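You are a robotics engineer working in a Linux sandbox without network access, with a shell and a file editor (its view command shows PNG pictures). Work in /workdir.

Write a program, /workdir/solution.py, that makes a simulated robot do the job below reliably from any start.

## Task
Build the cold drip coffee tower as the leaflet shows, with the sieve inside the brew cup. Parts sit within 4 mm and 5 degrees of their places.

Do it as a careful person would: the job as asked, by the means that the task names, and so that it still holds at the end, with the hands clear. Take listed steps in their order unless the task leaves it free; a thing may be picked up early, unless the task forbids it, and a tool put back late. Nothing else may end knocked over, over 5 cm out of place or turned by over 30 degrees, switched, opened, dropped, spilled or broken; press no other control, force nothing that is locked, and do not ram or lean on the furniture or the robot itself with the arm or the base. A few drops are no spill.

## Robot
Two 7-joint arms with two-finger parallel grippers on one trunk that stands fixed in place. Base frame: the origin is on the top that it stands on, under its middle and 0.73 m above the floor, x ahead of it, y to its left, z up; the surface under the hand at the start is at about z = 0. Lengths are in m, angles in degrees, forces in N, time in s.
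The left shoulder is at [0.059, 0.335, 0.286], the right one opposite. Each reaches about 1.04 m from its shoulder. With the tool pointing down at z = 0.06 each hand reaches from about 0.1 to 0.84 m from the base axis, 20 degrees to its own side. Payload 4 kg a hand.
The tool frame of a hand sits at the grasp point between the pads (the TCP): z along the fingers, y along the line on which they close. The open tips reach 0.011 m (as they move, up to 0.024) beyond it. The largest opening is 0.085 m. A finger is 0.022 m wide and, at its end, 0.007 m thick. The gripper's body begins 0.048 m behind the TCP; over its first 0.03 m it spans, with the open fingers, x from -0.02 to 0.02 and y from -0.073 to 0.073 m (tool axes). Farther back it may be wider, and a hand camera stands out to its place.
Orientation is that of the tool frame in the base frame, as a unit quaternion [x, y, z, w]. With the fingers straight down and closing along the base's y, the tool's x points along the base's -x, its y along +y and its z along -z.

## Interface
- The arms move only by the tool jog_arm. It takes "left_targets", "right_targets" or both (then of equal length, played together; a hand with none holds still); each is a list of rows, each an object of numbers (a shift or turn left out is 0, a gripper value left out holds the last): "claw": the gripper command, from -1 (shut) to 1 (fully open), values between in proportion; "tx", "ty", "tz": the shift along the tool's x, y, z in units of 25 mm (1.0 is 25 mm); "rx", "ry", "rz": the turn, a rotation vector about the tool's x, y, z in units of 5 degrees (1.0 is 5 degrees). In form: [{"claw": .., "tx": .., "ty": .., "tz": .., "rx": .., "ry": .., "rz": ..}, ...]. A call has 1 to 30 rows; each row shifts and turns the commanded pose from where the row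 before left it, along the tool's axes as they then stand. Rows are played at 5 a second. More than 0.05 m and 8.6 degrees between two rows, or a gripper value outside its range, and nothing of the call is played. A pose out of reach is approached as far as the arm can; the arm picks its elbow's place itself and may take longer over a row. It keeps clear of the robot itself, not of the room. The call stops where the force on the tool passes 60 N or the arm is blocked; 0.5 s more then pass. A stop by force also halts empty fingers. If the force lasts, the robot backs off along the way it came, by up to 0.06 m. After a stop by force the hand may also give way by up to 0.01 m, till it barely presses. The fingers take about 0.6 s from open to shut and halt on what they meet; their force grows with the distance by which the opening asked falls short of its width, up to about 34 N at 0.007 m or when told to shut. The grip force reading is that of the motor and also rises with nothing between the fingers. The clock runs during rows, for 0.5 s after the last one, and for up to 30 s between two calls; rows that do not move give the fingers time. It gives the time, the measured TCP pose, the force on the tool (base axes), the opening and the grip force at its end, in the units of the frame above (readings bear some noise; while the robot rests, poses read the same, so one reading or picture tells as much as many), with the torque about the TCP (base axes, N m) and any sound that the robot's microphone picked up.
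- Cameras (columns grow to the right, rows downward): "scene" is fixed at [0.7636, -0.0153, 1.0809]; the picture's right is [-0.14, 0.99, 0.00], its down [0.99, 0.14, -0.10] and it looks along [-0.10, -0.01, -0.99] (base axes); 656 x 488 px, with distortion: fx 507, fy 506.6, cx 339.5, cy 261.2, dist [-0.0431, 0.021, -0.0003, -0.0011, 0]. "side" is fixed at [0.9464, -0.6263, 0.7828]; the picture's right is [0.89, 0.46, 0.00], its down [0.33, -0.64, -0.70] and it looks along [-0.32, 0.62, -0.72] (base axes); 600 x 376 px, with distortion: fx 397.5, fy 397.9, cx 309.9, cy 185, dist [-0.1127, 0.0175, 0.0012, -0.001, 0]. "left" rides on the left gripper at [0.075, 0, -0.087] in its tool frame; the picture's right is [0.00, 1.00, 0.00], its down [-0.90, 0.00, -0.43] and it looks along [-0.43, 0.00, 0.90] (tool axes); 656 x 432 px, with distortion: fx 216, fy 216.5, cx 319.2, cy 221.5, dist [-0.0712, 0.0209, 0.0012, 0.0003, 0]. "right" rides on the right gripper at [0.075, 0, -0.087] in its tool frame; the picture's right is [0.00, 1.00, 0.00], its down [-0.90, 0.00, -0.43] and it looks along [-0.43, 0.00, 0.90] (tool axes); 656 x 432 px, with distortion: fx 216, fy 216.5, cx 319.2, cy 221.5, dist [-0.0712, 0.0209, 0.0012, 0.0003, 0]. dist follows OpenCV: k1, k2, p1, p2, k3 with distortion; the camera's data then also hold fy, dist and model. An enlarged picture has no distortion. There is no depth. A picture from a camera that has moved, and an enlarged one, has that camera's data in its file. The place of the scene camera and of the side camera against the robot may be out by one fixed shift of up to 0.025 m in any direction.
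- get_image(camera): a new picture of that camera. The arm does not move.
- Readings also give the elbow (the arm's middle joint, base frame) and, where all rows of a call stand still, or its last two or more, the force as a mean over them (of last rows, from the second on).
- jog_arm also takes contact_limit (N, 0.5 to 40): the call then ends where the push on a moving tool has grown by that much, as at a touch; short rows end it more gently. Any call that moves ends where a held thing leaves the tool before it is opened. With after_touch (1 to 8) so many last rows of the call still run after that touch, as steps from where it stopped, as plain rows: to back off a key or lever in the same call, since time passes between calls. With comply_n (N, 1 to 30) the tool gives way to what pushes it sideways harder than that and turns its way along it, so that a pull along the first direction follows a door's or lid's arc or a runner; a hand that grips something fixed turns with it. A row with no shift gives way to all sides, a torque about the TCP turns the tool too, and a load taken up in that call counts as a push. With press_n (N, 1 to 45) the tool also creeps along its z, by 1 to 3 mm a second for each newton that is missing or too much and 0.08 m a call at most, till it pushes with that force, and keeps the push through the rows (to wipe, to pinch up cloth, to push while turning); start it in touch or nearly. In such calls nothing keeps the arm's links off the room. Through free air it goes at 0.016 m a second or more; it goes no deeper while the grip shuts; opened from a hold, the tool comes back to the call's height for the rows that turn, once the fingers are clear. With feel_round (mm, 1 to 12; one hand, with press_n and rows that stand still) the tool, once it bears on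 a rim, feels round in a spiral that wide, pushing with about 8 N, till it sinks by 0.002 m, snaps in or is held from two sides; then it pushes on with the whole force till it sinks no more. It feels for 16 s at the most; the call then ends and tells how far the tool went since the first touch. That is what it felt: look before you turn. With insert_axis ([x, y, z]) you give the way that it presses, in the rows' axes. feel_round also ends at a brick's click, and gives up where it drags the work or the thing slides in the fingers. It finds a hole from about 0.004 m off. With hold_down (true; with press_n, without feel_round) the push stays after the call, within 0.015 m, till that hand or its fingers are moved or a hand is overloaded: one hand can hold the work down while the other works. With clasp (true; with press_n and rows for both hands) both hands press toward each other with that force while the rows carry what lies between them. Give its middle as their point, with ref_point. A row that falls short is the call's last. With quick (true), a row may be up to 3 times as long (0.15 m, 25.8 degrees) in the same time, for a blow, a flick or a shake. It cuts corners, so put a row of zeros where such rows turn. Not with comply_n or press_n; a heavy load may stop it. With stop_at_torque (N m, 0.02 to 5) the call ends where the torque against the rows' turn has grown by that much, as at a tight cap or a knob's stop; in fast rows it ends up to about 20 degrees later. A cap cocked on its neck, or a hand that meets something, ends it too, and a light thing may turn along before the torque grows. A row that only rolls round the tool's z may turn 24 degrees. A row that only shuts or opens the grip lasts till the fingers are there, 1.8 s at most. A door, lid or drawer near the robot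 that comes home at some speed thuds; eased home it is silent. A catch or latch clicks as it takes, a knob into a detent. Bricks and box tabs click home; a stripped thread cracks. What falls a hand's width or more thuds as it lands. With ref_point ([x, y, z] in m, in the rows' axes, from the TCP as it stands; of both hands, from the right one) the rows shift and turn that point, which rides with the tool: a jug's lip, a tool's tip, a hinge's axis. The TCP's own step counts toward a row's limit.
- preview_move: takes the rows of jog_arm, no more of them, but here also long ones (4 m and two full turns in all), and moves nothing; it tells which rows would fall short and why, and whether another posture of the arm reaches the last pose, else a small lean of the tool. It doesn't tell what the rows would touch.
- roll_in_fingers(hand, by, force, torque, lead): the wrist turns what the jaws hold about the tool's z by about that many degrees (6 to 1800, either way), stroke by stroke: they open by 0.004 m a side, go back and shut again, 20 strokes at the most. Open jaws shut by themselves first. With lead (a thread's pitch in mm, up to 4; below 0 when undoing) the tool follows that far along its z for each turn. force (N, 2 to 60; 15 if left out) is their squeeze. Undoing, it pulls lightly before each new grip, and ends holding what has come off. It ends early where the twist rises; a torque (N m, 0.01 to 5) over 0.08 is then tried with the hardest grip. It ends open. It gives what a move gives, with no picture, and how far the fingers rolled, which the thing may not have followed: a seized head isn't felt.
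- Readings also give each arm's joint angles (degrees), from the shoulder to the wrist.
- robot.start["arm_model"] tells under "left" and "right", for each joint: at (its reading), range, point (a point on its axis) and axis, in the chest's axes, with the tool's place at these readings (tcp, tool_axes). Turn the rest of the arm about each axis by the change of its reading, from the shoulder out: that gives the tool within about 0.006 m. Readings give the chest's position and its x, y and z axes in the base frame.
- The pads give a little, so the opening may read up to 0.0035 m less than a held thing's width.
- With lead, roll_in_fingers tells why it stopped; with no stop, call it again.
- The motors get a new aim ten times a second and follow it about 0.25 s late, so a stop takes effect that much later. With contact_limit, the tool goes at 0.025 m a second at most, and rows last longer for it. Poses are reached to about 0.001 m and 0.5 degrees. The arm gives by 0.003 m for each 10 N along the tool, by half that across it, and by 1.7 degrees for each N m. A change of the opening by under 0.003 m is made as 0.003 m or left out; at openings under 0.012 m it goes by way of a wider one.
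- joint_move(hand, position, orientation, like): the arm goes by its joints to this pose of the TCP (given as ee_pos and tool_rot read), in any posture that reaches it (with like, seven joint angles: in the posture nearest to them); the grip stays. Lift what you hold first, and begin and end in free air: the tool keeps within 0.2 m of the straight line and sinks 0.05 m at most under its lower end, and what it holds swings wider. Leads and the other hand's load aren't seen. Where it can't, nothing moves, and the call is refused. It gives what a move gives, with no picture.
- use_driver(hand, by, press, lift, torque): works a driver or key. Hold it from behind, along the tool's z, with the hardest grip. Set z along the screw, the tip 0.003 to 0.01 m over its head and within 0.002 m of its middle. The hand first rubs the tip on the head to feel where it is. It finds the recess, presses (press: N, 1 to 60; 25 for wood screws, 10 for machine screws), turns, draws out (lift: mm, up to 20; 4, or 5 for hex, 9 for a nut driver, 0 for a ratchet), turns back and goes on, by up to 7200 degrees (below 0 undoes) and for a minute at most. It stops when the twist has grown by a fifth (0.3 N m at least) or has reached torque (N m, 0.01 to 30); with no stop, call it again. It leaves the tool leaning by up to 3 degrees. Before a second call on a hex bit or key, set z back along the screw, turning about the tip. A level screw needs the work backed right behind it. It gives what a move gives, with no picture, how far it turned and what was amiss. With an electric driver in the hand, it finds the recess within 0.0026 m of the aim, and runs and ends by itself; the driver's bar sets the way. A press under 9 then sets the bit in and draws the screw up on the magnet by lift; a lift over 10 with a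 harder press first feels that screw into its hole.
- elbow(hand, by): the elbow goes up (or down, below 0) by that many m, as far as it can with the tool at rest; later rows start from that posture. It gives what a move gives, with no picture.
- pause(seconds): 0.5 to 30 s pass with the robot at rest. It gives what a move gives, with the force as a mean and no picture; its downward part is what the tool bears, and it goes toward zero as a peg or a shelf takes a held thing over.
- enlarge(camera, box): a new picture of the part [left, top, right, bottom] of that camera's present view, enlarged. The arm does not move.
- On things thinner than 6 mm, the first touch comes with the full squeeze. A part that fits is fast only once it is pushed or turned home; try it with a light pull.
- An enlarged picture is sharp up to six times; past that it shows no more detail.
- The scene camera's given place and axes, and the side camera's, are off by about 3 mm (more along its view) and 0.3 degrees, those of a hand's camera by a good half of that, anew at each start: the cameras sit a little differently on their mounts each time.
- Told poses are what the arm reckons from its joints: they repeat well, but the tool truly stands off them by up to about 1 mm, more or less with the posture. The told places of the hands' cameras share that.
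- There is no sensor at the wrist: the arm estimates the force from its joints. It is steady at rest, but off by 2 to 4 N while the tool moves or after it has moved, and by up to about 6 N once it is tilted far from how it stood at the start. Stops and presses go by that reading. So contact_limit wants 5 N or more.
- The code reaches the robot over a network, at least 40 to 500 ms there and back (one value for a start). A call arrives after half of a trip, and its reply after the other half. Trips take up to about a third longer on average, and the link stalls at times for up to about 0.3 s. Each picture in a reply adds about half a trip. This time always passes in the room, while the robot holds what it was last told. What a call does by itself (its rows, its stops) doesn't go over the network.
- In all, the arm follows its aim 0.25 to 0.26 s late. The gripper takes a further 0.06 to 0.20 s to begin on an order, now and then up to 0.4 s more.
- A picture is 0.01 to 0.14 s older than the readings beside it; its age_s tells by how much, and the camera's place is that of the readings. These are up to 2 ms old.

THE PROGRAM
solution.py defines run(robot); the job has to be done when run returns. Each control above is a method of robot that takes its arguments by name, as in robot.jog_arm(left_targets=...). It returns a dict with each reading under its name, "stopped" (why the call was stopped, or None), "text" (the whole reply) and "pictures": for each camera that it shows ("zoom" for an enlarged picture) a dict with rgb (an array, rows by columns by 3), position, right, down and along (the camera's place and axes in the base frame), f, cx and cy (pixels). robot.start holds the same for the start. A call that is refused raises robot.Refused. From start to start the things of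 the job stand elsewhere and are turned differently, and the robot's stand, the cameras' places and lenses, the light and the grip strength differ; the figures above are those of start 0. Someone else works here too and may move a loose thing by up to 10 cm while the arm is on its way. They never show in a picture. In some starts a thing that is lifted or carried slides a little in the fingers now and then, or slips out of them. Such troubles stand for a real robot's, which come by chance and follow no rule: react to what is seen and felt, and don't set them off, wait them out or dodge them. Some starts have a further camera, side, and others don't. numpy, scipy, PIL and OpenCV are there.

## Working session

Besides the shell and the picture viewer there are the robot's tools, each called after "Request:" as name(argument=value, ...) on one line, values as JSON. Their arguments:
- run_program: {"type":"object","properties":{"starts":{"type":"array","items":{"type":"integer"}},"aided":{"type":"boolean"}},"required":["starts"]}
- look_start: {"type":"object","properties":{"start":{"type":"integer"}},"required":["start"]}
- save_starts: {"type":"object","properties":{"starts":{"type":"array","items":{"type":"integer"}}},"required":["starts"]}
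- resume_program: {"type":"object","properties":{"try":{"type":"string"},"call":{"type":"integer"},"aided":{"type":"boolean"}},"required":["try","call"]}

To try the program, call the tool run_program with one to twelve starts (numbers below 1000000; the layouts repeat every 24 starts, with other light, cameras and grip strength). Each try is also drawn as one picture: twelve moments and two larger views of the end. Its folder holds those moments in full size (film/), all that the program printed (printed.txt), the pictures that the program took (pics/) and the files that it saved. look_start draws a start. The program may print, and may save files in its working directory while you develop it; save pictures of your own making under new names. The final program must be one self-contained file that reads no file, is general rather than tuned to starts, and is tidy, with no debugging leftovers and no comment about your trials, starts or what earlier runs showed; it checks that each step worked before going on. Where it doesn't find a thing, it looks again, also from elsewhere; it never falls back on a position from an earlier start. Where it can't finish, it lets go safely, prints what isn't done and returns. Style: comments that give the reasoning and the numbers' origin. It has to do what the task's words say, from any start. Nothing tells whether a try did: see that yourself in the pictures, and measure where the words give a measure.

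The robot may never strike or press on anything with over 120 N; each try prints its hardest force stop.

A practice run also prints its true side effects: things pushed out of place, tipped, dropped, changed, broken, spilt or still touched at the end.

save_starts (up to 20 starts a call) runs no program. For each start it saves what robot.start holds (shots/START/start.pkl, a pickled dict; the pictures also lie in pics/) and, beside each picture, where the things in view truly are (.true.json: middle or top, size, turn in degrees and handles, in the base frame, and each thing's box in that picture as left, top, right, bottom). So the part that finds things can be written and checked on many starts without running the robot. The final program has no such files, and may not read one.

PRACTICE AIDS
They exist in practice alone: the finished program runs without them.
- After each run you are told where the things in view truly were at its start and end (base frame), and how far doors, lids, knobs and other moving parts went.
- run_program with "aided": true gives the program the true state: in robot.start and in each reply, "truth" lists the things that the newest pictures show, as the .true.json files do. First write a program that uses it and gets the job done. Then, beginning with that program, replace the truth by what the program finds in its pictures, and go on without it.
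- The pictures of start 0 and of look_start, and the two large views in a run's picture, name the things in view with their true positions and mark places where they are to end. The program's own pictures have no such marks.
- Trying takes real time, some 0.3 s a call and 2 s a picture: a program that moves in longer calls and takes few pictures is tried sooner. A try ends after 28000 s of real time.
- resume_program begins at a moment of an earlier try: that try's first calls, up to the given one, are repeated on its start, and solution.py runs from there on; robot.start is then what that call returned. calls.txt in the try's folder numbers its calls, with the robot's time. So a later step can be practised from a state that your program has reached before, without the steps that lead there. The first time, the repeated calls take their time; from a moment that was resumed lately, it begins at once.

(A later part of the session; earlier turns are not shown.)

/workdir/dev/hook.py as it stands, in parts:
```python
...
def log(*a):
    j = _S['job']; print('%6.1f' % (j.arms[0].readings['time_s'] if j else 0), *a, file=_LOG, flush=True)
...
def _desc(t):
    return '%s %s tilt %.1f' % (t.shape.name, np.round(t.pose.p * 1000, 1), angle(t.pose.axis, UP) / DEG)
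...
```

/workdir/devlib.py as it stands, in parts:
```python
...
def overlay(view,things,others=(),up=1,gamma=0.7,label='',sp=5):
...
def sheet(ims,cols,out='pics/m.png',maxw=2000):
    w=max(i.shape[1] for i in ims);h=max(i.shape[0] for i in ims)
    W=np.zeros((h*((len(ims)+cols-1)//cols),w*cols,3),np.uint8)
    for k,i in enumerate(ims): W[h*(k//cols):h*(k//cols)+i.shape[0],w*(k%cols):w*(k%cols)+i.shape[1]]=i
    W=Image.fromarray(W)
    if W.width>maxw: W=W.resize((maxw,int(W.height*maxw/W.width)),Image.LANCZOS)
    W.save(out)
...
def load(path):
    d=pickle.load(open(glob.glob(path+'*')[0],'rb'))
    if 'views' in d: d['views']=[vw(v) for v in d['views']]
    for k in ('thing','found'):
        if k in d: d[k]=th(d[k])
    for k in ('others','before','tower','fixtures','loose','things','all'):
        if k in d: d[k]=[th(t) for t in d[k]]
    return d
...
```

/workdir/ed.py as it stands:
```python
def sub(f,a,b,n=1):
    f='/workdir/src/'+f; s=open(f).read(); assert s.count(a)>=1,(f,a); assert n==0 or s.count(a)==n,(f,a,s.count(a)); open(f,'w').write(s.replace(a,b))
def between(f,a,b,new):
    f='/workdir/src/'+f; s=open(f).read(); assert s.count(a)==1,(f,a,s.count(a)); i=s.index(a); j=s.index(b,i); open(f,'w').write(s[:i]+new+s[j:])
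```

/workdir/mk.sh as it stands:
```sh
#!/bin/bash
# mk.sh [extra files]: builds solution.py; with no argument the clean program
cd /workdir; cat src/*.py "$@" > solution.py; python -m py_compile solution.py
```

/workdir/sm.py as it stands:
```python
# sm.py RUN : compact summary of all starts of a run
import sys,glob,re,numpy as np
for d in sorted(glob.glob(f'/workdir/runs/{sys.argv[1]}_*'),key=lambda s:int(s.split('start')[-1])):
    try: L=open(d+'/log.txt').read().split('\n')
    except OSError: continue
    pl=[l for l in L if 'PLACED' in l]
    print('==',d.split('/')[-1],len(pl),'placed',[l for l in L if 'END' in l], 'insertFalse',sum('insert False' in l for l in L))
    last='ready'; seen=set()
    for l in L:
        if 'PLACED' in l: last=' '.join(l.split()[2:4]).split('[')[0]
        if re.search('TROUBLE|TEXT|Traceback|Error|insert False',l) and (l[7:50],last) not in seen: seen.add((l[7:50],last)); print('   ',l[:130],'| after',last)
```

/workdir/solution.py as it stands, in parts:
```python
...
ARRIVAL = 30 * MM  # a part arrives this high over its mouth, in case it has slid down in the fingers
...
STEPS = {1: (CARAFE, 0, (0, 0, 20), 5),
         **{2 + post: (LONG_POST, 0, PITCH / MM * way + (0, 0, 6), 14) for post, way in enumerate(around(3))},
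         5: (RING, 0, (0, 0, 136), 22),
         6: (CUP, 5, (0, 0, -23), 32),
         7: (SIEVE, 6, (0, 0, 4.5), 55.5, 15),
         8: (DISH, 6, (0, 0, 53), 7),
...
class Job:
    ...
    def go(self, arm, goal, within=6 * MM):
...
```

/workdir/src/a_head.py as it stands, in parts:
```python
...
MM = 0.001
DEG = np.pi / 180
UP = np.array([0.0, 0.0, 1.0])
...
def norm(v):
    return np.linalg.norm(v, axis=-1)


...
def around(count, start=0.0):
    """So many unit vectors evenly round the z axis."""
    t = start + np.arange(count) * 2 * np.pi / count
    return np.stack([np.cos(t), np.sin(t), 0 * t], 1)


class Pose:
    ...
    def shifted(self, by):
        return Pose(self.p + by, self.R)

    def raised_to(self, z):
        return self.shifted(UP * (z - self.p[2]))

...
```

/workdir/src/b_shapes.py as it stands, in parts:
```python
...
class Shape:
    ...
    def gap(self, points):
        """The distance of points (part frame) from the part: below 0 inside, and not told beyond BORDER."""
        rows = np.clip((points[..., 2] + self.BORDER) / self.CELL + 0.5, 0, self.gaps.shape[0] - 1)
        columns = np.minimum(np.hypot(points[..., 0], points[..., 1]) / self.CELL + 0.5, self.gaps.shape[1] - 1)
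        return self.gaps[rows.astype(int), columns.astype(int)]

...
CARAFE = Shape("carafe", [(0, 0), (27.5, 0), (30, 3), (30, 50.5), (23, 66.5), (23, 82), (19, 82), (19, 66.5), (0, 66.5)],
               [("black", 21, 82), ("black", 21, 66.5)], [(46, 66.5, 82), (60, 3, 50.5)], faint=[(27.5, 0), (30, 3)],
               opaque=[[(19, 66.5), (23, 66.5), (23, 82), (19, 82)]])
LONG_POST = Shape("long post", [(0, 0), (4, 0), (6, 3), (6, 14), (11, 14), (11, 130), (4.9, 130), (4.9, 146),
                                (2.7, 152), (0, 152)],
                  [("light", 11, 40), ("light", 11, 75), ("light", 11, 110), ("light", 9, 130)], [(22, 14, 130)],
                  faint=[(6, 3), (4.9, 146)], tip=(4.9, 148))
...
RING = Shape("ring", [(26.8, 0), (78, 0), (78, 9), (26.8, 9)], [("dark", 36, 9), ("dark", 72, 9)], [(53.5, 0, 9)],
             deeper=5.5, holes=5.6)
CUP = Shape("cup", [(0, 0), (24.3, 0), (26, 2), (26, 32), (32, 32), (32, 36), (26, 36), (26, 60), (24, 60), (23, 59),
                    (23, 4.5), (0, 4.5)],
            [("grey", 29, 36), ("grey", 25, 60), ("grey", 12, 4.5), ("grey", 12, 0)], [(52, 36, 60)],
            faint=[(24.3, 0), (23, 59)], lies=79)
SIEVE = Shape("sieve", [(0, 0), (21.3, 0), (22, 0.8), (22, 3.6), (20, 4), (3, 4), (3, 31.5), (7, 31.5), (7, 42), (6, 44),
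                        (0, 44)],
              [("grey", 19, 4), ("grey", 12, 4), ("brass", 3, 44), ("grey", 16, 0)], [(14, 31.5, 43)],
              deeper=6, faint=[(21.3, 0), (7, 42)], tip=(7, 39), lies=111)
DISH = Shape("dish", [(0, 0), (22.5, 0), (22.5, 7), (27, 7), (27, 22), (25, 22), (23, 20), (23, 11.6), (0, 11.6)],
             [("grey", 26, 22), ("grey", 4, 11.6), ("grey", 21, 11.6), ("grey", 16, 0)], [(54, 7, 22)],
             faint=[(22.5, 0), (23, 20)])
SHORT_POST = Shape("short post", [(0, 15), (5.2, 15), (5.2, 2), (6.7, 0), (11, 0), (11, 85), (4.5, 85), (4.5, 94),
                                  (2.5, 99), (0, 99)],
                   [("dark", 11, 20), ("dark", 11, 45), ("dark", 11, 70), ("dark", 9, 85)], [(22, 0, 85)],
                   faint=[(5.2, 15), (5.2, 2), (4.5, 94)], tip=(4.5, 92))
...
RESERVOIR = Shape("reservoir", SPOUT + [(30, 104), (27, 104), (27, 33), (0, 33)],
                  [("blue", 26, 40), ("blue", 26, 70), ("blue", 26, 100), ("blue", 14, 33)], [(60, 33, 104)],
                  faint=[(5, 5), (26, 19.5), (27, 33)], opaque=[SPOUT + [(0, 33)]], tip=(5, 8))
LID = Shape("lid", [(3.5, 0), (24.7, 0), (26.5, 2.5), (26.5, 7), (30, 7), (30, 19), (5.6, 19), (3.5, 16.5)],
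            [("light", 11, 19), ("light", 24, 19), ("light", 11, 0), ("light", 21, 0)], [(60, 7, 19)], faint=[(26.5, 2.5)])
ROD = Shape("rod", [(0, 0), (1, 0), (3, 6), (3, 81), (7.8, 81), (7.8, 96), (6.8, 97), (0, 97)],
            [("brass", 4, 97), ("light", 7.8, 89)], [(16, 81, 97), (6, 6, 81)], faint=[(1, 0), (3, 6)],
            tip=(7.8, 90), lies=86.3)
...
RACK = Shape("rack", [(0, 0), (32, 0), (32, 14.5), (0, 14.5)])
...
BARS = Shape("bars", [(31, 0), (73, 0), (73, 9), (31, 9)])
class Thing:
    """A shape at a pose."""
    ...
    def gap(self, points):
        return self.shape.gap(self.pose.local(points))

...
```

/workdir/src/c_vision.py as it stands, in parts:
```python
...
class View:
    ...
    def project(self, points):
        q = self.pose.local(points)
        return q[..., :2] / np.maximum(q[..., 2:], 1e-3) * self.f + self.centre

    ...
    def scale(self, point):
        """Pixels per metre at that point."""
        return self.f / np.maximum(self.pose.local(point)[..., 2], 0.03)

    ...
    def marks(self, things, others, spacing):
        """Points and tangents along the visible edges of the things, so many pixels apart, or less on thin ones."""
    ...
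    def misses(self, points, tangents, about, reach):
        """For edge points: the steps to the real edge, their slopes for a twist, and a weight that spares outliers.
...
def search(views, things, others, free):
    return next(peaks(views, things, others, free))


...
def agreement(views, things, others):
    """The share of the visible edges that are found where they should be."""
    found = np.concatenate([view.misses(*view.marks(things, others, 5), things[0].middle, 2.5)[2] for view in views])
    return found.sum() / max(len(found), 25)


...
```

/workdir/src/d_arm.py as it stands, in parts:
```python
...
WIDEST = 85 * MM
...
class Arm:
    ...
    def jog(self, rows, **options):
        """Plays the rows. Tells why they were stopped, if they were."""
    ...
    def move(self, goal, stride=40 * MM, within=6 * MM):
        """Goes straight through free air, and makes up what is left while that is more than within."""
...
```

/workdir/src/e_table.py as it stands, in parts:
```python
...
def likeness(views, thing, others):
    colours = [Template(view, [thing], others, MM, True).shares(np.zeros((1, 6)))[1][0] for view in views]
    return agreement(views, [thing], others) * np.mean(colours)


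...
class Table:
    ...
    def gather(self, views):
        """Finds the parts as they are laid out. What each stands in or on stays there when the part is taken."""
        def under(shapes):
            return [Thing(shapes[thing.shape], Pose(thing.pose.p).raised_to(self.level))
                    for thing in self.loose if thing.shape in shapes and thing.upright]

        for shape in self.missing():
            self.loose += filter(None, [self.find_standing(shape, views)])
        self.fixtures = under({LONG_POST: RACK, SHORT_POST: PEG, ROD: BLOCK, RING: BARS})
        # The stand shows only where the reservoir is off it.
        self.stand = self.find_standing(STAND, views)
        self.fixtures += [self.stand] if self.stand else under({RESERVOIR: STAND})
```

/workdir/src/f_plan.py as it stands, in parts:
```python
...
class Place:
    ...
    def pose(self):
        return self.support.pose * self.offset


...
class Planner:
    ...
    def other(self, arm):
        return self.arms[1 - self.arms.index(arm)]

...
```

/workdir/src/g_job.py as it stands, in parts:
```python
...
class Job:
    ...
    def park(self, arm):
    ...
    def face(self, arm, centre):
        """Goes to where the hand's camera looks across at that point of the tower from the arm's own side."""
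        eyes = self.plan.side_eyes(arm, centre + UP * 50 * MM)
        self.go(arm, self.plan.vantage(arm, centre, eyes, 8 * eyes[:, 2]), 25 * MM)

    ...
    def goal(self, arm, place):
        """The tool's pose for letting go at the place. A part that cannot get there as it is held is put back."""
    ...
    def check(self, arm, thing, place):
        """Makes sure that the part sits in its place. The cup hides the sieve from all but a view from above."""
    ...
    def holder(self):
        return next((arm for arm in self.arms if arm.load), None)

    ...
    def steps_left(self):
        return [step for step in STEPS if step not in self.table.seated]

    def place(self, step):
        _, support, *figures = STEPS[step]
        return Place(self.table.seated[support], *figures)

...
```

```bash
cd /workdir && cat > e1.py <<'E'
from ed import *
sub('e_table.py','''        self.fixtures = under({LONG_POST: RACK,''','''        for ring in (thing for thing in self.loose if thing.shape is RING):  # a view from above hardly tells its height
            ring.pose = ring.pose.raised_to(self.level + BARS.height + MM)
        self.fixtures = under({LONG_POST: RACK,''')
E
python e1.py
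cat > dev/empty.py <<'E'
_E = dict(done=set())
_old_next = Job.next_step
def _probe(self, step, tag):
    shape = STEPS[step][0]; place = self.place(step); thing = Thing(shape, place.pose)
    for arm in self.arms: self.face(arm, thing.middle)
    log('PROBE', tag, shape.name)
    try: self.check(self.arms[step % 2], thing, place); log('TEXT PROBE', tag, 'ACCEPTED', shape.name)
    except Askew: log('TEXT PROBE', tag, 'askew', shape.name)
    except Lost: log('PROBE', tag, 'lost', shape.name)
    for arm in self.arms: self.park(arm)
def _next(self):
    step = self.steps_left()[0]
    if not self.holder() and step not in _E['done'] and step not in (3, 4, 10, 11):
        _E['done'].add(step); _probe(self, step, 'empty')
    _old_next(self)
Job.next_step = _next
E
cat > dev/drop2.py <<'E'
_D = dict(rng=None, done=set())
_P = {CARAFE: .3, LONG_POST: .1, RING: .25, CUP: .5, SIEVE: 1, DISH: .7, SHORT_POST: .15, RESERVOIR: .4, LID: .7, ROD: .8}
_old_put = Job.put
def _release(arm):
    log('TEXT FORCED DROP', _desc(arm.load))
    arm.jog([{'claw': float(np.clip(2 * (arm.opening + 0.006) / WIDEST - 1, -1, 1))}, {}, {}, {}, {}, {'claw': -1}, {}, {}, {}, {}, {}])
def _put(self, arm, place):
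    if _D['rng'] is None: _D['rng'] = np.random.default_rng(int(abs(self.table.foot[1]) * 1e7) + _SALT)
    step = self.steps_left()[0]; rng = _D['rng']
    if step not in _D['done'] and arm.load.shape is STEPS[step][0]:
        _D['done'].add(step)
        if rng.random() < _P[arm.load.shape]:
            tool = self.goal(arm, place); self.park(self.plan.other(arm)); mode = rng.integers(3)
            self.go(arm, tool.shifted(UP * (place.entry - place.drop + ARRIVAL)))
            if mode == 0: arm.move(arm.pose.shifted(around(1, arm.side * rng.uniform(60, 120) * DEG)[0] * rng.uniform(0.02, 0.06) + UP * 0.02))
            if mode == 1: arm.move(arm.pose.shifted(-UP * 24 * MM))
            log('TEXT mode', mode); _release(arm)
    return _old_put(self, arm, place)
Job.put = _put
_SALT = 1
E
./mk.sh dev/hook.py dev/empty.py
```

```text
(no output)
```

Request:
run_program(starts=[306,308], aided=true)

```text
start 306: the program ran to its end; ended at 1729 s after 986 calls; force stops 0; side effects: none; picture: runs/054_start306/film.png
truly, at the start (base frame, m): long post middle [0.695, -0.275, 0.085], turned 90.0 degrees; short post middle [0.695, 0.225, 0.058], turned 90.0 degrees; long post middle [0.695, -0.335, 0.085], turned 90.0 degrees; short post middle [0.695, 0.285, 0.058], turned 90.0 degrees; long post middle [0.695, -0.395, 0.085], turned 90.0 degrees; short post middle [0.695, 0.345, 0.058], turned 90.0 degrees; wooden ring middle [0.525, -0.345, 0.023], turned 90.0 degrees; wooden ring middle [0.525, 0.295, 0.023], turned 90.0 degrees; small carafe middle [0.514, -0.173, 0.049], turned 140.0 degrees; steel brew cup middle [0.624, -0.21, 0.038], turned -79.0 degrees; coffee sieve middle [0.733, -0.169, 0.03], turned 116.0 degrees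; white drip dish middle [0.578, 0.114, 0.019], turned -87.0 degrees; blue water reservoir middle [0.48, 0.14, 0.061], turned 90.0 degrees; reservoir lid middle [0.735, -0.032, 0.018], turned -80.0 degrees; brass valve rod middle [0.704, 0.026, 0.057], turned 90.0 degrees; coffee tower leaflet middle [0.275, -0.211, 0.133], turned 88.0 degrees
truly, at the end (base frame, m): long post middle [0.58, 0.027, 0.09], turned 113.0 degrees; short post middle [0.49, -0.026, 0.202], turned 68.0 degrees; long post middle [0.58, -0.077, 0.09], turned 82.0 degrees; short post middle [0.58, 0.027, 0.202], turned 98.0 degrees; long post middle [0.49, -0.025, 0.09], turned 120.0 degrees; short post middle [0.58, -0.076, 0.202], turned 75.0 degrees; wooden ring middle [0.55, -0.025, 0.148], turned 90.0 degrees; wooden ring middle [0.55, -0.025, 0.242], turned 90.0 degrees; small carafe middle [0.55, -0.025, 0.069], turned 162.0 degrees; steel brew cup middle [0.549, -0.025, 0.15], turned -51.0 degrees; coffee sieve middle [0.549, -0.025, 0.146], turned 130.0 degrees; white drip dish middle [0.55, -0.024, 0.184], turned -57.0 degrees; blue water reservoir middle [0.549, -0.025, 0.269], turned 110.0 degrees; reservoir lid middle [0.549, -0.024, 0.324], turned -116.0 degrees; brass valve rod middle [0.549, -0.024, 0.302], turned 120.0 degrees; coffee tower leaflet middle [0.275, -0.211, 0.133], turned 88.0 degrees
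Trouble: the cup slipped out of the fingers.
Trouble: the reservoir slipped out of the fingers.
The tower is built.

start 308: the program ran to its end; ended at 1605 s after 996 calls; force stops 0; side effects: none; picture: runs/054_start308/film.png
truly, at the start (base frame, m): long post middle [0.695, -0.175, 0.085], turned 90.0 degrees; short post middle [0.695, 0.325, 0.058], turned 90.0 degrees; long post middle [0.695, -0.235, 0.085], turned 90.0 degrees; short post middle [0.695, 0.385, 0.058], turned 90.0 degrees; long post middle [0.695, -0.295, 0.085], turned 90.0 degrees; short post middle [0.695, 0.445, 0.058], turned 90.0 degrees; wooden ring middle [0.525, -0.245, 0.023], turned 90.0 degrees; wooden ring middle [0.525, 0.395, 0.023], turned 90.0 degrees; small carafe middle [0.48, -0.09, 0.049], turned 90.0 degrees; steel brew cup middle [0.568, -0.094, 0.038], turned 64.0 degrees; coffee sieve middle [0.661, -0.115, 0.03], turned -85.0 degrees; white drip dish middle [0.573, 0.223, 0.019], turned -45.0 degrees; blue water reservoir middle [0.48, 0.24, 0.061], turned 90.0 degrees; reservoir lid middle [0.695, 0.225, 0.018], turned 90.0 degrees; brass valve rod middle [0.704, 0.126, 0.057], turned 90.0 degrees; coffee tower leaflet middle [0.294, -0.061, 0.133], turned 89.0 degrees
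truly, at the end (base frame, m): long post middle [0.58, 0.023, 0.09], turned 82.0 degrees; short post middle [0.579, 0.023, 0.202], turned 34.0 degrees; long post middle [0.58, 0.127, 0.09], turned 158.0 degrees; short post middle [0.58, 0.127, 0.202], turned 30.0 degrees; long post middle [0.49, 0.075, 0.09], turned 121.0 degrees; short post middle [0.49, 0.075, 0.202], turned 52.0 degrees; wooden ring middle [0.549, 0.075, 0.242], turned 89.0 degrees; wooden ring middle [0.55, 0.074, 0.148], turned 90.0 degrees; small carafe middle [0.55, 0.075, 0.069], turned 100.0 degrees; steel brew cup middle [0.55, 0.074, 0.15], turned 79.0 degrees; coffee sieve middle [0.549, 0.074, 0.146], turned -72.0 degrees; white drip dish middle [0.549, 0.074, 0.184], turned 63.0 degrees; blue water reservoir middle [0.549, 0.075, 0.269], turned 120.0 degrees; reservoir lid middle [0.549, 0.075, 0.324], turned 75.0 degrees; brass valve rod middle [0.549, 0.074, 0.302], turned 119.0 degrees
Trouble: the dish has just been moved.
Trouble: the dish could not be taken as it lay.
The tower is built.
```

```bash
cd /workdir && python sm.py 054 && for s in 306 308; do echo == $s; awk '/PROBE empty [a-z ]*$/ && !/lost|ACCEPTED|askew/ {p=1} p&&/LIKE|PROBE/ {print substr($0,1,100)} /PROBE empty (lost|ACCEPTED|askew)/ {p=0}' runs/054_start$s/log.txt | awk '/LIKE/ {printf "%s ", $(NF-5)=="agr"?$(NF-6):$0; next} {print ""; printf "%s", $0}' | cut -c1-260 | head -30; done
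```

```text
== 054_start306 15 placed ['1728.7 END real 2087 rss 456 MB'] insertFalse 0
     119.0 TROUBLE the carafe is not in its place | after ready
     216.9 TROUBLE the long post is not in its place | after carafe 
     459.5 TROUBLE the ring is not in its place | after long post
     564.2 TROUBLE the cup is not in its place | after ring 
     600.6 TROUBLE the cup slipped out of the fingers | after ring 
     732.3 TEXT PROBE empty ACCEPTED sieve | after cup 
     836.2 TROUBLE the dish does not sit right | after sieve 
     836.2 TEXT PROBE empty askew dish | after sieve 
     943.7 TROUBLE the short post is not in its place | after dish 
    1194.0 TROUBLE the ring is not in its place | after short post
    1300.2 TROUBLE the reservoir is not in its place | after ring 
    1350.2 TROUBLE the reservoir slipped out of the fingers | after ring 
    1488.2 TROUBLE the lid is not in its place | after reservoir 
    1610.3 TROUBLE the rod does not sit right | after lid 
    1610.3 TEXT PROBE empty askew rod | after lid 
== 054_start308 15 placed ['1604.8 END real 1981 rss 454 MB'] insertFalse 0
     112.6 TROUBLE the carafe is not in its place | after ready
     199.8 TROUBLE the long post is not in its place | after carafe 
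     439.3 TROUBLE the ring is not in its place | after long post
     539.2 TROUBLE the cup is not in its place | after ring 
     639.5 TEXT PROBE empty ACCEPTED sieve | after cup 
     738.0 TROUBLE the dish is not in its place | after sieve 
     767.6 TROUBLE the dish has just been moved | after sieve 
     857.5 TROUBLE the dish could not be taken as it lay | after sieve 
     961.2 TROUBLE the short post is not in its place | after dish 
    1189.4 TROUBLE the ring does not sit right | after short post
    1189.4 TEXT PROBE empty askew ring | after short post
    1288.5 TROUBLE the reservoir is not in its place | after ring 
    1384.8 TROUBLE the lid is not in its place | after reservoir 
    1485.9 TROUBLE the rod is not in its place | after lid 
== 306

 106.6 PROBE empty carafe 106.6   LIKE sight carafe 0.18 agr 0.28 marks [297, 296]  106.6   LIKE sight carafe 0.16 agr 0.26 marks [295, 295]  113.1   LIKE sight carafe 0.19 agr 0.26 marks [302, 295]  113.1   LIKE sight carafe 0.20 agr 0.28 marks [302, 293]  11
 119.0 PROBE empty lost carafe
 202.2 PROBE empty long post 202.2   LIKE sight long post 0.09 agr 0.25 marks [157, 157]  202.2   LIKE sight long post 0.10 agr 0.25 marks [153, 150]  210.2   LIKE sight long post 0.09 agr 0.25 marks [73, 141]  210.2   LIKE sight long post 0.09 agr 0.24 marks 
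 216.9 PROBE empty lost long post
 446.6 PROBE empty ring 446.6   LIKE sight ring 0.15 agr 0.27 marks [291, 266]  446.6   LIKE sight ring 0.16 agr 0.28 marks [292, 266]  453.5   LIKE sight ring 0.20 agr 0.31 marks [263, 265]  453.5   LIKE sight ring 0.19 agr 0.29 marks [245, 266]  459.5   LIKE
 459.5 PROBE empty lost ring
 547.5 PROBE empty cup 547.5   LIKE sight cup 0.08 agr 0.24 marks [314, 277]  547.5   LIKE sight cup 0.07 agr 0.23 marks [304, 289]  555.8   LIKE sight cup 0.11 agr 0.28 marks [364, 293]  555.8   LIKE sight cup 0.17 agr 0.45 marks [221, 185]  564.2   LIKE sigh
 564.2 PROBE empty lost cup
 718.7 PROBE empty sieve 718.7   LIKE sight sieve 0.20 agr 0.20 marks [4, 5]  718.7   LIKE sight sieve 0.32 agr 0.49 marks [24, 36]  726.5   LIKE sight sieve 0.30 agr 0.38 marks [134, 6]  726.5   LIKE sight sieve 0.35 agr 0.41 marks [137, 6]  732.3   LIKE sigh
 732.3 TEXT PROBE empty ACCEPTED sieve
 823.0 PROBE empty dish 823.0   LIKE sight dish 0.12 agr 0.38 marks [235, 234]  823.0   LIKE sight dish 0.22 agr 0.56 marks [217, 203]  830.1   LIKE sight dish 0.28 agr 0.44 marks [264, 234]  830.1   LIKE sight dish 0.40 agr 0.65 marks [277, 219]  836.2   LIKE
 836.2 TEXT PROBE empty askew dish
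 930.0 PROBE empty short post 930.0   LIKE sight short post 0.14 agr 0.22 marks [135, 139]  930.0   LIKE sight short post 0.15 agr 0.22 marks [135, 139]  937.4   LIKE sight short post 0.17 agr 0.24 marks [85, 133]  937.4   LIKE sight short post 0.17 agr 0.24 m
 943.7 PROBE empty lost short post
1179.5 PROBE empty ring1179.5   LIKE sight ring 0.23 agr 0.32 marks [299, 272] 1179.5   LIKE sight ring 0.24 agr 0.33 marks [296, 271] 1187.4   LIKE sight ring 0.24 agr 0.30 marks [273, 270] 1187.4   LIKE sight ring 0.24 agr 0.30 marks [254, 271] 1194.0   LIKE
1194.0 PROBE empty lost ring
1286.0 PROBE empty reservoir1286.0   LIKE sight reservoir 0.08 agr 0.26 marks [347, 340] 1286.0   LIKE sight reservoir 0.08 agr 0.26 marks [347, 346] 1293.5   LIKE sight reservoir 0.08 agr 0.25 marks [334, 317] 1293.5   LIKE sight reservoir 0.08 agr 0.25 marks
1300.2 PROBE empty lost reservoir
1474.0 PROBE empty lid1474.0   LIKE sight lid 0.16 agr 0.40 marks [189, 191] 1474.0   LIKE sight lid 0.19 agr 0.63 marks [185, 185] 1481.7   LIKE sight lid 0.15 agr 0.40 marks [168, 191] 1481.7   LIKE sight lid 0.19 agr 0.64 marks [164, 185] 1488.2   LIKE sigh
1488.2 PROBE empty lost lid
1595.0 PROBE empty rod1595.0   LIKE sight rod 0.29 agr 0.38 marks [90, 98] 1595.0   LIKE sight rod 0.25 agr 0.33 marks [96, 105] 1602.8   LIKE sight rod 0.23 agr 0.26 marks [66, 103] 1602.8   LIKE sight rod 0.26 agr 0.40 marks [3, 46] 1610.3   LIKE sight rod 0
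1610.3 TEXT PROBE empty askew rod
== 308

 102.1 PROBE empty carafe 102.1   LIKE sight carafe 0.14 agr 0.21 marks [298, 293]  102.1   LIKE sight carafe 0.12 agr 0.20 marks [294, 296]  107.7   LIKE sight carafe 0.15 agr 0.21 marks [298, 291]  107.7   LIKE sight carafe 0.14 agr 0.21 marks [298, 295]  11
 112.6 PROBE empty lost carafe
 189.1 PROBE empty long post 189.1   LIKE sight long post 0.09 agr 0.22 marks [149, 156]  189.1   LIKE sight long post 0.09 agr 0.24 marks [138, 140]  194.9   LIKE sight long post 0.08 agr 0.22 marks [90, 140]  194.9   LIKE sight long post 0.08 agr 0.21 marks 
 199.8 PROBE empty lost long post
 428.1 PROBE empty ring 428.1   LIKE sight ring 0.12 agr 0.22 marks [290, 266]  428.1   LIKE sight ring 0.12 agr 0.22 marks [289, 267]  434.1   LIKE sight ring 0.15 agr 0.23 marks [265, 265]  434.1   LIKE sight ring 0.15 agr 0.23 marks [244, 266]  439.3   LIKE
 439.3 PROBE empty lost ring
 527.8 PROBE empty cup 527.8   LIKE sight cup 0.06 agr 0.20 marks [271, 289]  527.8   LIKE sight cup 0.06 agr 0.21 marks [270, 274]  533.9   LIKE sight cup 0.14 agr 0.39 marks [220, 181]  533.9   LIKE sight cup 0.16 agr 0.39 marks [236, 183]  539.2   LIKE sigh
 539.2 PROBE empty lost cup
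 626.2 PROBE empty sieve 626.2   LIKE sight sieve 0.26 agr 0.26 marks [4, 4]  626.2   LIKE sight sieve 0.31 agr 0.48 marks [5, 19]  633.3   LIKE sight sieve 0.27 agr 0.35 marks [135, 6]  633.3   LIKE sight sieve 0.32 agr 0.33 marks [138, 5]  639.5   LIKE sight
 639.5 TEXT PROBE empty ACCEPTED sieve
 726.5 PROBE empty dish 726.5   LIKE sight dish 0.11 agr 0.33 marks [234, 234]  726.5   LIKE sight dish 0.20 agr 0.49 marks [215, 221]  732.6   LIKE sight dish 0.25 agr 0.38 marks [265, 234]  732.6   LIKE sight dish 0.25 agr 0.40 marks [267, 231]  738.0   LIKE
 738.0 PROBE empty lost dish
 949.3 PROBE empty short post 949.3   LIKE sight short post 0.13 agr 0.18 marks [119, 114]  949.3   LIKE sight short post 0.12 agr 0.16 marks [119, 118]  955.7   LIKE sight short post 0.13 agr 0.17 marks [67, 112]  955.7   LIKE sight short post 0.12 agr 0.16 m
 961.2 PROBE empty lost short post
1176.6 PROBE empty ring1176.6   LIKE sight ring 0.20 agr 0.28 marks [298, 277] 1176.6   LIKE sight ring 0.19 agr 0.26 marks [302, 279] 1183.4   LIKE sight ring 0.18 agr 0.24 marks [278, 274] 1183.4   LIKE sight ring 0.19 agr 0.25 marks [257, 276] 1189.4   LIKE
1189.4 TEXT PROBE empty askew ring
1275.6 PROBE empty reservoir1275.6   LIKE sight reservoir 0.06 agr 0.22 marks [363, 363] 1275.6   LIKE sight reservoir 0.07 agr 0.22 marks [360, 360] 1282.5   LIKE sight reservoir 0.05 agr 0.16 marks [337, 363] 1282.5   LIKE sight reservoir 0.05 agr 0.16 marks
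1288.5 PROBE empty lost reservoir
1370.8 PROBE empty lid1370.8   LIKE sight lid 0.17 agr 0.37 marks [191, 193] 1370.8   LIKE sight lid 0.17 agr 0.56 marks [184, 184] 1377.8   LIKE sight lid 0.15 agr 0.34 marks [167, 193] 1377.8   LIKE sight lid 0.18 agr 0.59 marks [163, 187] 1384.8   LIKE sigh
1384.8 PROBE empty lost lid
1471.8 PROBE empty rod1471.8   LIKE sight rod 0.25 agr 0.27 marks [91, 100] 1471.8   LIKE sight rod 0.24 agr 0.26 marks [100, 92] 1479.6   LIKE sight rod 0.20 agr 0.21 marks [65, 92] 1479.6   LIKE sight rod 0.35 agr 0.41 marks [15, 60] 1485.9   LIKE sight rod 
1485.9 PROBE empty lost rod
```

```bash
cd /workdir && for s in 306 308; do grep -n "locate.*sieve\|PROBE.*sieve\|LIKE.*sieve\|CHOOSE.*sieve\|CHOOSE.*ring\|grip.*-> 1[0-9]\.\|PLACED sieve" runs/054_start$s/log.txt | cut -c1-190; done
```

```text
155: 470.5 CHOOSE ('right', 'ring [ 524.8 -343.9   17.5] tilt 0.0', 'tilt 0', array([25.63, 44.38, 12.93]), 'slack', 0.008, 'cost 0.02') 0.1s
240: 718.7 PROBE empty sieve
241: 718.7   locate d066 sieve [549.9 -23.6 124.2] tilt 0.8 moved [ 0.26  0.13 -0.88] 0.8deg agr [0.06 0.14] shifts [-0.2   0.4   0.06] [0.33 0.89 0.8 ] 0.1s
242: 718.7   LIKE sight sieve 0.20 agr 0.20 marks [4, 5]
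243: 718.7   locate d067 sieve [549.5 -15.5 143.5] tilt 29.8 moved [-9.02  2.29 15.58] 29.8deg agr [0.39 0.55] shifts [-0.22  0.46  0.12] [0.3  0.95 0.89] 0.2s
244: 718.7   LIKE sight sieve 0.32 agr 0.49 marks [24, 36]
246: 726.5   locate d068 sieve [548.9 -24.7 124.8] tilt 1.5 moved [-0.3   0.41 -0.3 ] 1.5deg agr [0.38 0.1 ] shifts [-0.07  0.07 -0.08] [0.22 0.89 0.96] 0.2s
247: 726.5   LIKE sight sieve 0.30 agr 0.38 marks [134, 6]
248: 726.5   locate d069 sieve [549.3 -23.6 124.7] tilt 1.6 moved [-0.21  0.44 -0.34] 1.6deg agr [0.41 0.1 ] shifts [-0.07  0.07 -0.05] [0.22 0.84 0.97] 0.2s
249: 726.5   LIKE sight sieve 0.35 agr 0.41 marks [137, 6]
250: 732.3   locate d070 sieve [549.4 -24.2 124.1] tilt 0.8 moved [-0.56  0.37 -0.91] 0.8deg agr [0.39 0.1 ] shifts [-0.25  0.18  0.  ] [0.33 0.61 0.8 ] 0.2s
251: 732.3   LIKE sight sieve 0.40 agr 0.40 marks [103, 4]
252: 732.3 TEXT PROBE empty ACCEPTED sieve
253: 741.3 CHOOSE ('right', 'sieve [ 732.9 -168.7    7.5] tilt 0.0', 'tilt 8', array([ 1.32,  0.  , 50.89]), 'slack', 0.008, 'cost 1.22') 0.6s
256: 750.8   locate d071 sieve [ 733.6 -168.9    8.8] tilt 0.2 moved [ 0.73 -0.16  1.27] 0.2deg agr [0.93 0.9 ] shifts [0. 0. 0.] [0. 0. 0.] 0.2s
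259: 756.6   locate d072 sieve [ 733.4 -168.8    8.2] tilt 0.2 moved [-0.14  0.07 -0.57] 0.0deg agr [0.9] shifts [0. 0. 0.] 0.0s
261: 765.2   grip right 0.0 -> 14.1 28.6
264: 779.0   locate d073 sieve [550.  -22.8 211.5] tilt 0.6 moved [0.41 0.28 0.17] 0.6deg agr [0.82 0.72] shifts [0.1  0.03 0.08] [-0.36  0.38  1.06] 0.2s
265: 783.2   locate d074 sieve [550.5 -25.  186.6] tilt 0.3 moved [ 0.13 -0.08 -0.01] 0.4deg agr [0.88 0.7 ] shifts [0.02 0.02 0.08] [-0.34  0.62  1.35] 0.2s
267: 792.7   locate d075 sieve [548.9 -24.7 152. ] tilt 0.3 moved [ 0.04 -0.32 -0.19] 0.2deg agr [0.85 0.06] shifts [0.05 0.   0.36] [-0.32  0.52  1.37] 0.2s
269: 796.9   grip right 18.1 -> 18.2 0.0
270: 801.9   locate d076 sieve [549.  -24.6 124.7] tilt 0.2 moved [-0.72 -0.31 -0.35] 0.2deg agr [0.87 0.45] shifts [ 0.03 -0.02 -0.24] [-0.42  0.81  1.27] 0.2s
271: 801.9   LIKE sight sieve 0.73 agr 0.87 marks [137, 13]
272: 801.9 PLACED sieve [549.  -24.6 125. ] tilt 0.0 off [-1.11 -0.33] cpu 5 real 932
409:1206.3 CHOOSE ('left', 'ring [525.9 293.6  17.5] tilt 0.0', 'tilt 0', array([25.63, 44.38, 12.93]), 'slack', 0.008, 'cost 0.02') 0.1s
557:1649.9   grip left 0.0 -> 16.0 28.6
154: 450.0 CHOOSE ('left', 'ring [527.8 391.8  18.3] tilt 0.0', 'tilt 0', array([25.63, 44.38, 12.93]), 'slack', 0.008, 'cost 0.02') 0.1s
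212: 626.2 PROBE empty sieve
213: 626.2   locate d062 sieve [550.4  74.5 124.8] tilt 0.4 moved [ 0.71 -0.04 -0.99] 0.4deg agr [0.14 0.13] shifts [ 0.43 -0.57  0.41] [-0.07  0.43  0.54] 0.1s
214: 626.2   LIKE sight sieve 0.26 agr 0.26 marks [4, 4]
215: 626.2   locate d063 sieve [571.1  61.5 132.5] tilt 13.9 moved [17.49 -9.65  6.07] 13.9deg agr [0.18 0.3 ] shifts [ 0.42 -0.68  0.55] [-0.05  0.43  0.62] 0.2s
216: 626.2   LIKE sight sieve 0.31 agr 0.48 marks [5, 19]
218: 633.3   locate d064 sieve [549.3  74.5 125.6] tilt 0.5 moved [ 0.17  0.22 -0.16] 0.5deg agr [0.35 0.08] shifts [ 0.1   0.08 -0.29] [-0.2   0.29  0.69] 0.2s
219: 633.3   LIKE sight sieve 0.27 agr 0.35 marks [135, 6]
220: 633.3   locate d065 sieve [549.3  74.6 125.1] tilt 0.5 moved [-0.34  0.18 -0.62] 0.5deg agr [0.32 0.13] shifts [ 0.09  0.09 -0.35] [-0.22  0.3   0.74] 0.3s
221: 633.3   LIKE sight sieve 0.32 agr 0.33 marks [138, 5]
223: 639.5   locate d066 sieve [549.5  74.5 124.7] tilt 0.6 moved [ 0.07 -0.07 -1.04] 0.6deg agr [0.3  0.14] shifts [ 0.09  0.05 -0.04] [-0.19  0.3   0.69] 0.1s
224: 639.5   LIKE sight sieve 0.33 agr 0.33 marks [102, 4]
225: 639.5   locate d067 sieve [549.4  74.5 124.9] tilt 1.3 moved [-0.56  0.29 -0.83] 1.3deg agr [0.33 0.13] shifts [ 0.08  0.07 -0.06] [-0.19  0.3   0.76] 0.2s
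226: 639.5   LIKE sight sieve 0.35 agr 0.35 marks [98, 4]
227: 639.5 TEXT PROBE empty ACCEPTED sieve
229: 650.9 CHOOSE ('right', 'sieve [ 659.3 -114.9    8.3] tilt 0.0', 'tilt 8', array([ 1.32,  0.  , 50.89]), 'slack', 0.008, 'cost 1.22') 0.9s
232: 660.2   locate d068 sieve [ 661.3 -115.2    9.5] tilt 0.3 moved [ 2.11 -0.37  1.29] 0.3deg agr [0.83 0.73] shifts [0. 0. 0.] [0. 0. 0.] 0.2s
235: 663.1   locate d069 sieve [ 661.6 -115.3    9.7] tilt 0.3 moved [ 0.32 -0.07  0.13] 0.0deg agr [0.77] shifts [0. 0. 0.] 0.0s
237: 671.2   grip right 0.0 -> 13.7 23.0
240: 685.8   locate d070 sieve [549.8  74.  211.2] tilt 1.3 moved [0.02 0.23 0.5 ] 0.9deg agr [0.7  0.71] shifts [-0.18 -0.06  0.39] [0.19 0.5  0.52] 0.2s
241: 691.6   locate d071 sieve [549.8  73.8 187.4] tilt 0.1 moved [-0.24  0.2  -0.22] 0.8deg agr [0.76 0.73] shifts [-0.18 -0.06  0.12] [0.34 0.73 0.69] 0.2s
243: 700.3   locate d072 sieve [549.6  74.7 153.1] tilt 0.3 moved [-0.12  0.03 -0.59] 0.7deg agr [0.7 0. ] shifts [-0.19 -0.07 -0.  ] [0.45 1.04 0.7 ] 0.2s
245: 702.9   grip right 17.7 -> 17.6 0.1
246: 707.6   locate d073 sieve [549.2  74.1 125.6] tilt 0.2 moved [-0.37 -0.51 -0.12] 0.2deg agr [0.72 0.5 ] shifts [-0.06 -0.05  0.23] [0.01 0.79 0.63] 0.2s
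247: 707.6   LIKE sight sieve 0.60 agr 0.73 marks [133, 15]
248: 707.6 PLACED sieve [549.1  74.2 125.8] tilt 0.0 off [-0.53 -0.08] cpu 5 real 849
445:1200.2 CHOOSE ('right', 'ring [ 522.9 -242.5   18.3] tilt 0.0', 'tilt 0', array([25.63, 44.38, 12.93]), 'slack', 0.008, 'cost 0.02') 0.1s
566:1527.7   grip left 0.0 -> 16.0 22.9
```

```bash
cd /workdir && cat > t68.py <<'E'
from devlib import *
ims=[]
for run,ds in (('054_start306',('d069','d070','d076')),('054_start308',('d065','d067','d073'))):
    for k in ds:
        d=load(f'runs/{run}/{k}'); v=d['views'][0]; im=overlay(v,[d['found']],d['others'],up=2,label=k,sp=8)
        c=(v.project(d['found'].middle)*2).astype(int); r=220
        im=np.pad(im,((r,r),(r,r),(0,0)))[c[1]:c[1]+2*r,c[0]:c[0]+2*r].copy(); cv2.putText(im,k,(3,14),0,0.5,(255,255,0),1); ims.append(im)
sheet(ims,3)
E
python t68.py
```

```text
(no output)
```

View /workdir/pics/m.png

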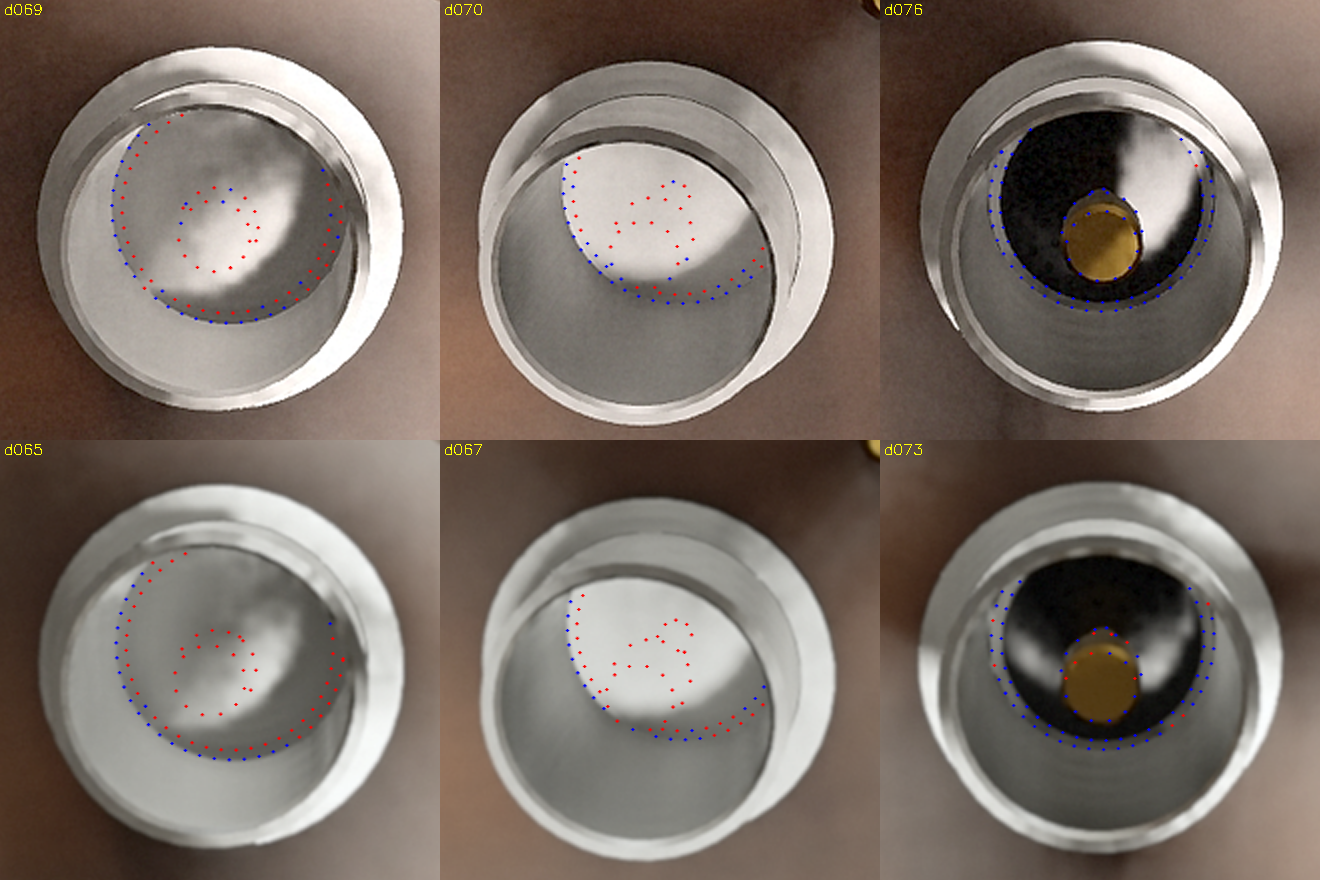

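```bash
cd /workdir && cat > t69.py <<'E'
from devlib import *
import re,collections
from scipy.spatial import cKDTree
def own(views,thing,others,tol=1.5):
    found=[]
    near=[o for o in others if o.gap(thing.skin).min()<40*MM]
    for v in views:
        p,t=v.marks([thing],others,5)
        if not len(p): continue
        k=v.project(v.marks(near,others,2)[0]) if near else np.zeros((0,2))
        ok=cKDTree(k).query(v.project(p))[0]>np.maximum(tol*MM*v.scale(p),2.5) if len(k) else np.ones(len(p),bool)
        found.append(v.misses(p[ok],t[ok],thing.middle,2.5)[2])
    f=np.concatenate(found) if found else np.zeros(0)
    return f.sum()/max(len(f),25)
R=collections.defaultdict(list)
for d in sorted(glob.glob('runs/054*')+glob.glob('runs/048*')+glob.glob('runs/032*')+glob.glob('runs/037*')):
    if not os.path.exists(d+'/log.txt'): continue
    L=open(d+'/log.txt').read().split('\n'); probe=False; last=None
    for l in L:
        if 'PROBE empty' in l: probe=not re.search('lost|ACCEPTED|askew',l); continue
        m=re.search(r'locate (d\d+)',l)
        if m: last=m.group(1)
        if (m and probe) or 'PLACED' in l:
            try: D=load(f'{d}/{last}')
            except Exception as e: continue
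            f=D['found']; 
            if probe and norm(f.middle-D['thing'].middle)>4*MM: tag='far'
            else: tag='empty' if probe else 'full'
            col=likeness(D['views'],f,D['others'])/max(agreement(D['views'],[f],D['others']),1e-3)
            o=own(D['views'],f,D['others'])
            R[f.shape.name,tag].append((likeness(D['views'],f,D['others']),o,o*col))
for k in sorted(R):
    a=np.array(R[k]); print(k,len(a),'like/own/own*col', (a.min(0) if k[1]=='full' else a.max(0)).round(2),'median',np.median(a,0).round(2))
E
time python t69.py
```

```text
('carafe', 'empty') 11 like/own/own*col [0.2  0.27 0.17] median [0.15 0.22 0.14]
('carafe', 'far') 1 like/own/own*col [0.29 0.34 0.26] median [0.29 0.34 0.26]
('carafe', 'full') 18 like/own/own*col [0.77 0.79 0.79] median [0.81 0.81 0.81]
('cup', 'empty') 6 like/own/own*col [0.11 0.23 0.09] median [0.08 0.21 0.07]
('cup', 'far') 6 like/own/own*col [0.17 0.26 0.1 ] median [0.15 0.18 0.07]
('cup', 'full') 18 like/own/own*col [0.53 0.73 0.53] median [0.66 0.81 0.65]
('dish', 'empty') 7 like/own/own*col [0.28 0.29 0.17] median [0.18 0.23 0.1 ]
('dish', 'far') 5 like/own/own*col [0.4  0.69 0.42] median [0.32 0.57 0.37]
('dish', 'full') 18 like/own/own*col [0.63 0.69 0.62] median [0.72 0.8  0.72]
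('lid', 'empty') 7 like/own/own*col [0.18 0.26 0.1 ] median [0.17 0.2  0.08]
('lid', 'far') 5 like/own/own*col [0.19 0.3  0.09] median [0.19 0.27 0.08]
('lid', 'full') 17 like/own/own*col [0.79 0.8  0.78] median [0.87 0.87 0.86]
('long post', 'empty') 12 like/own/own*col [0.1  0.22 0.09] median [0.09 0.19 0.07]
('long post', 'full') 54 like/own/own*col [0.65 0.67 0.64] median [0.74 0.78 0.74]
('reservoir', 'empty') 12 like/own/own*col [0.08 0.24 0.07] median [0.07 0.2  0.06]
('reservoir', 'full') 17 like/own/own*col [0.58 0.65 0.57] median [0.66 0.72 0.65]
('ring', 'empty') 23 like/own/own*col [0.24 0.3  0.23] median [0.18 0.24 0.15]
('ring', 'far') 1 like/own/own*col [0.38 0.32 0.28] median [0.38 0.32 0.28]
('ring', 'full') 35 like/own/own*col [0.8  0.81 0.81] median [0.86 0.87 0.87]
('rod', 'empty') 8 like/own/own*col [0.29 0.37 0.28] median [0.23 0.23 0.21]
('rod', 'far') 3 like/own/own*col [0.36 0.39 0.35] median [0.35 0.34 0.27]
('rod', 'full') 16 like/own/own*col [0.53 0.55 0.52] median [0.64 0.64 0.63]
('short post', 'empty') 11 like/own/own*col [0.17 0.22 0.16] median [0.14 0.17 0.13]
('short post', 'far') 1 like/own/own*col [0.24 0.3  0.2 ] median [0.24 0.3  0.2 ]
('short post', 'full') 54 like/own/own*col [0.62 0.64 0.61] median [0.75 0.77 0.75]
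('sieve', 'empty') 9 like/own/own*col [0.4  0.26 0.22] median [0.32 0.14 0.13]
('sieve', 'far') 2 like/own/own*col [0.32 0.42 0.27] median [0.31 0.26 0.17]
('sieve', 'full') 18 like/own/own*col [0.56 0.62 0.56] median [0.75 0.77 0.75]
real	0m58.970s
user	0m57.283s
sys	0m0.684s
```

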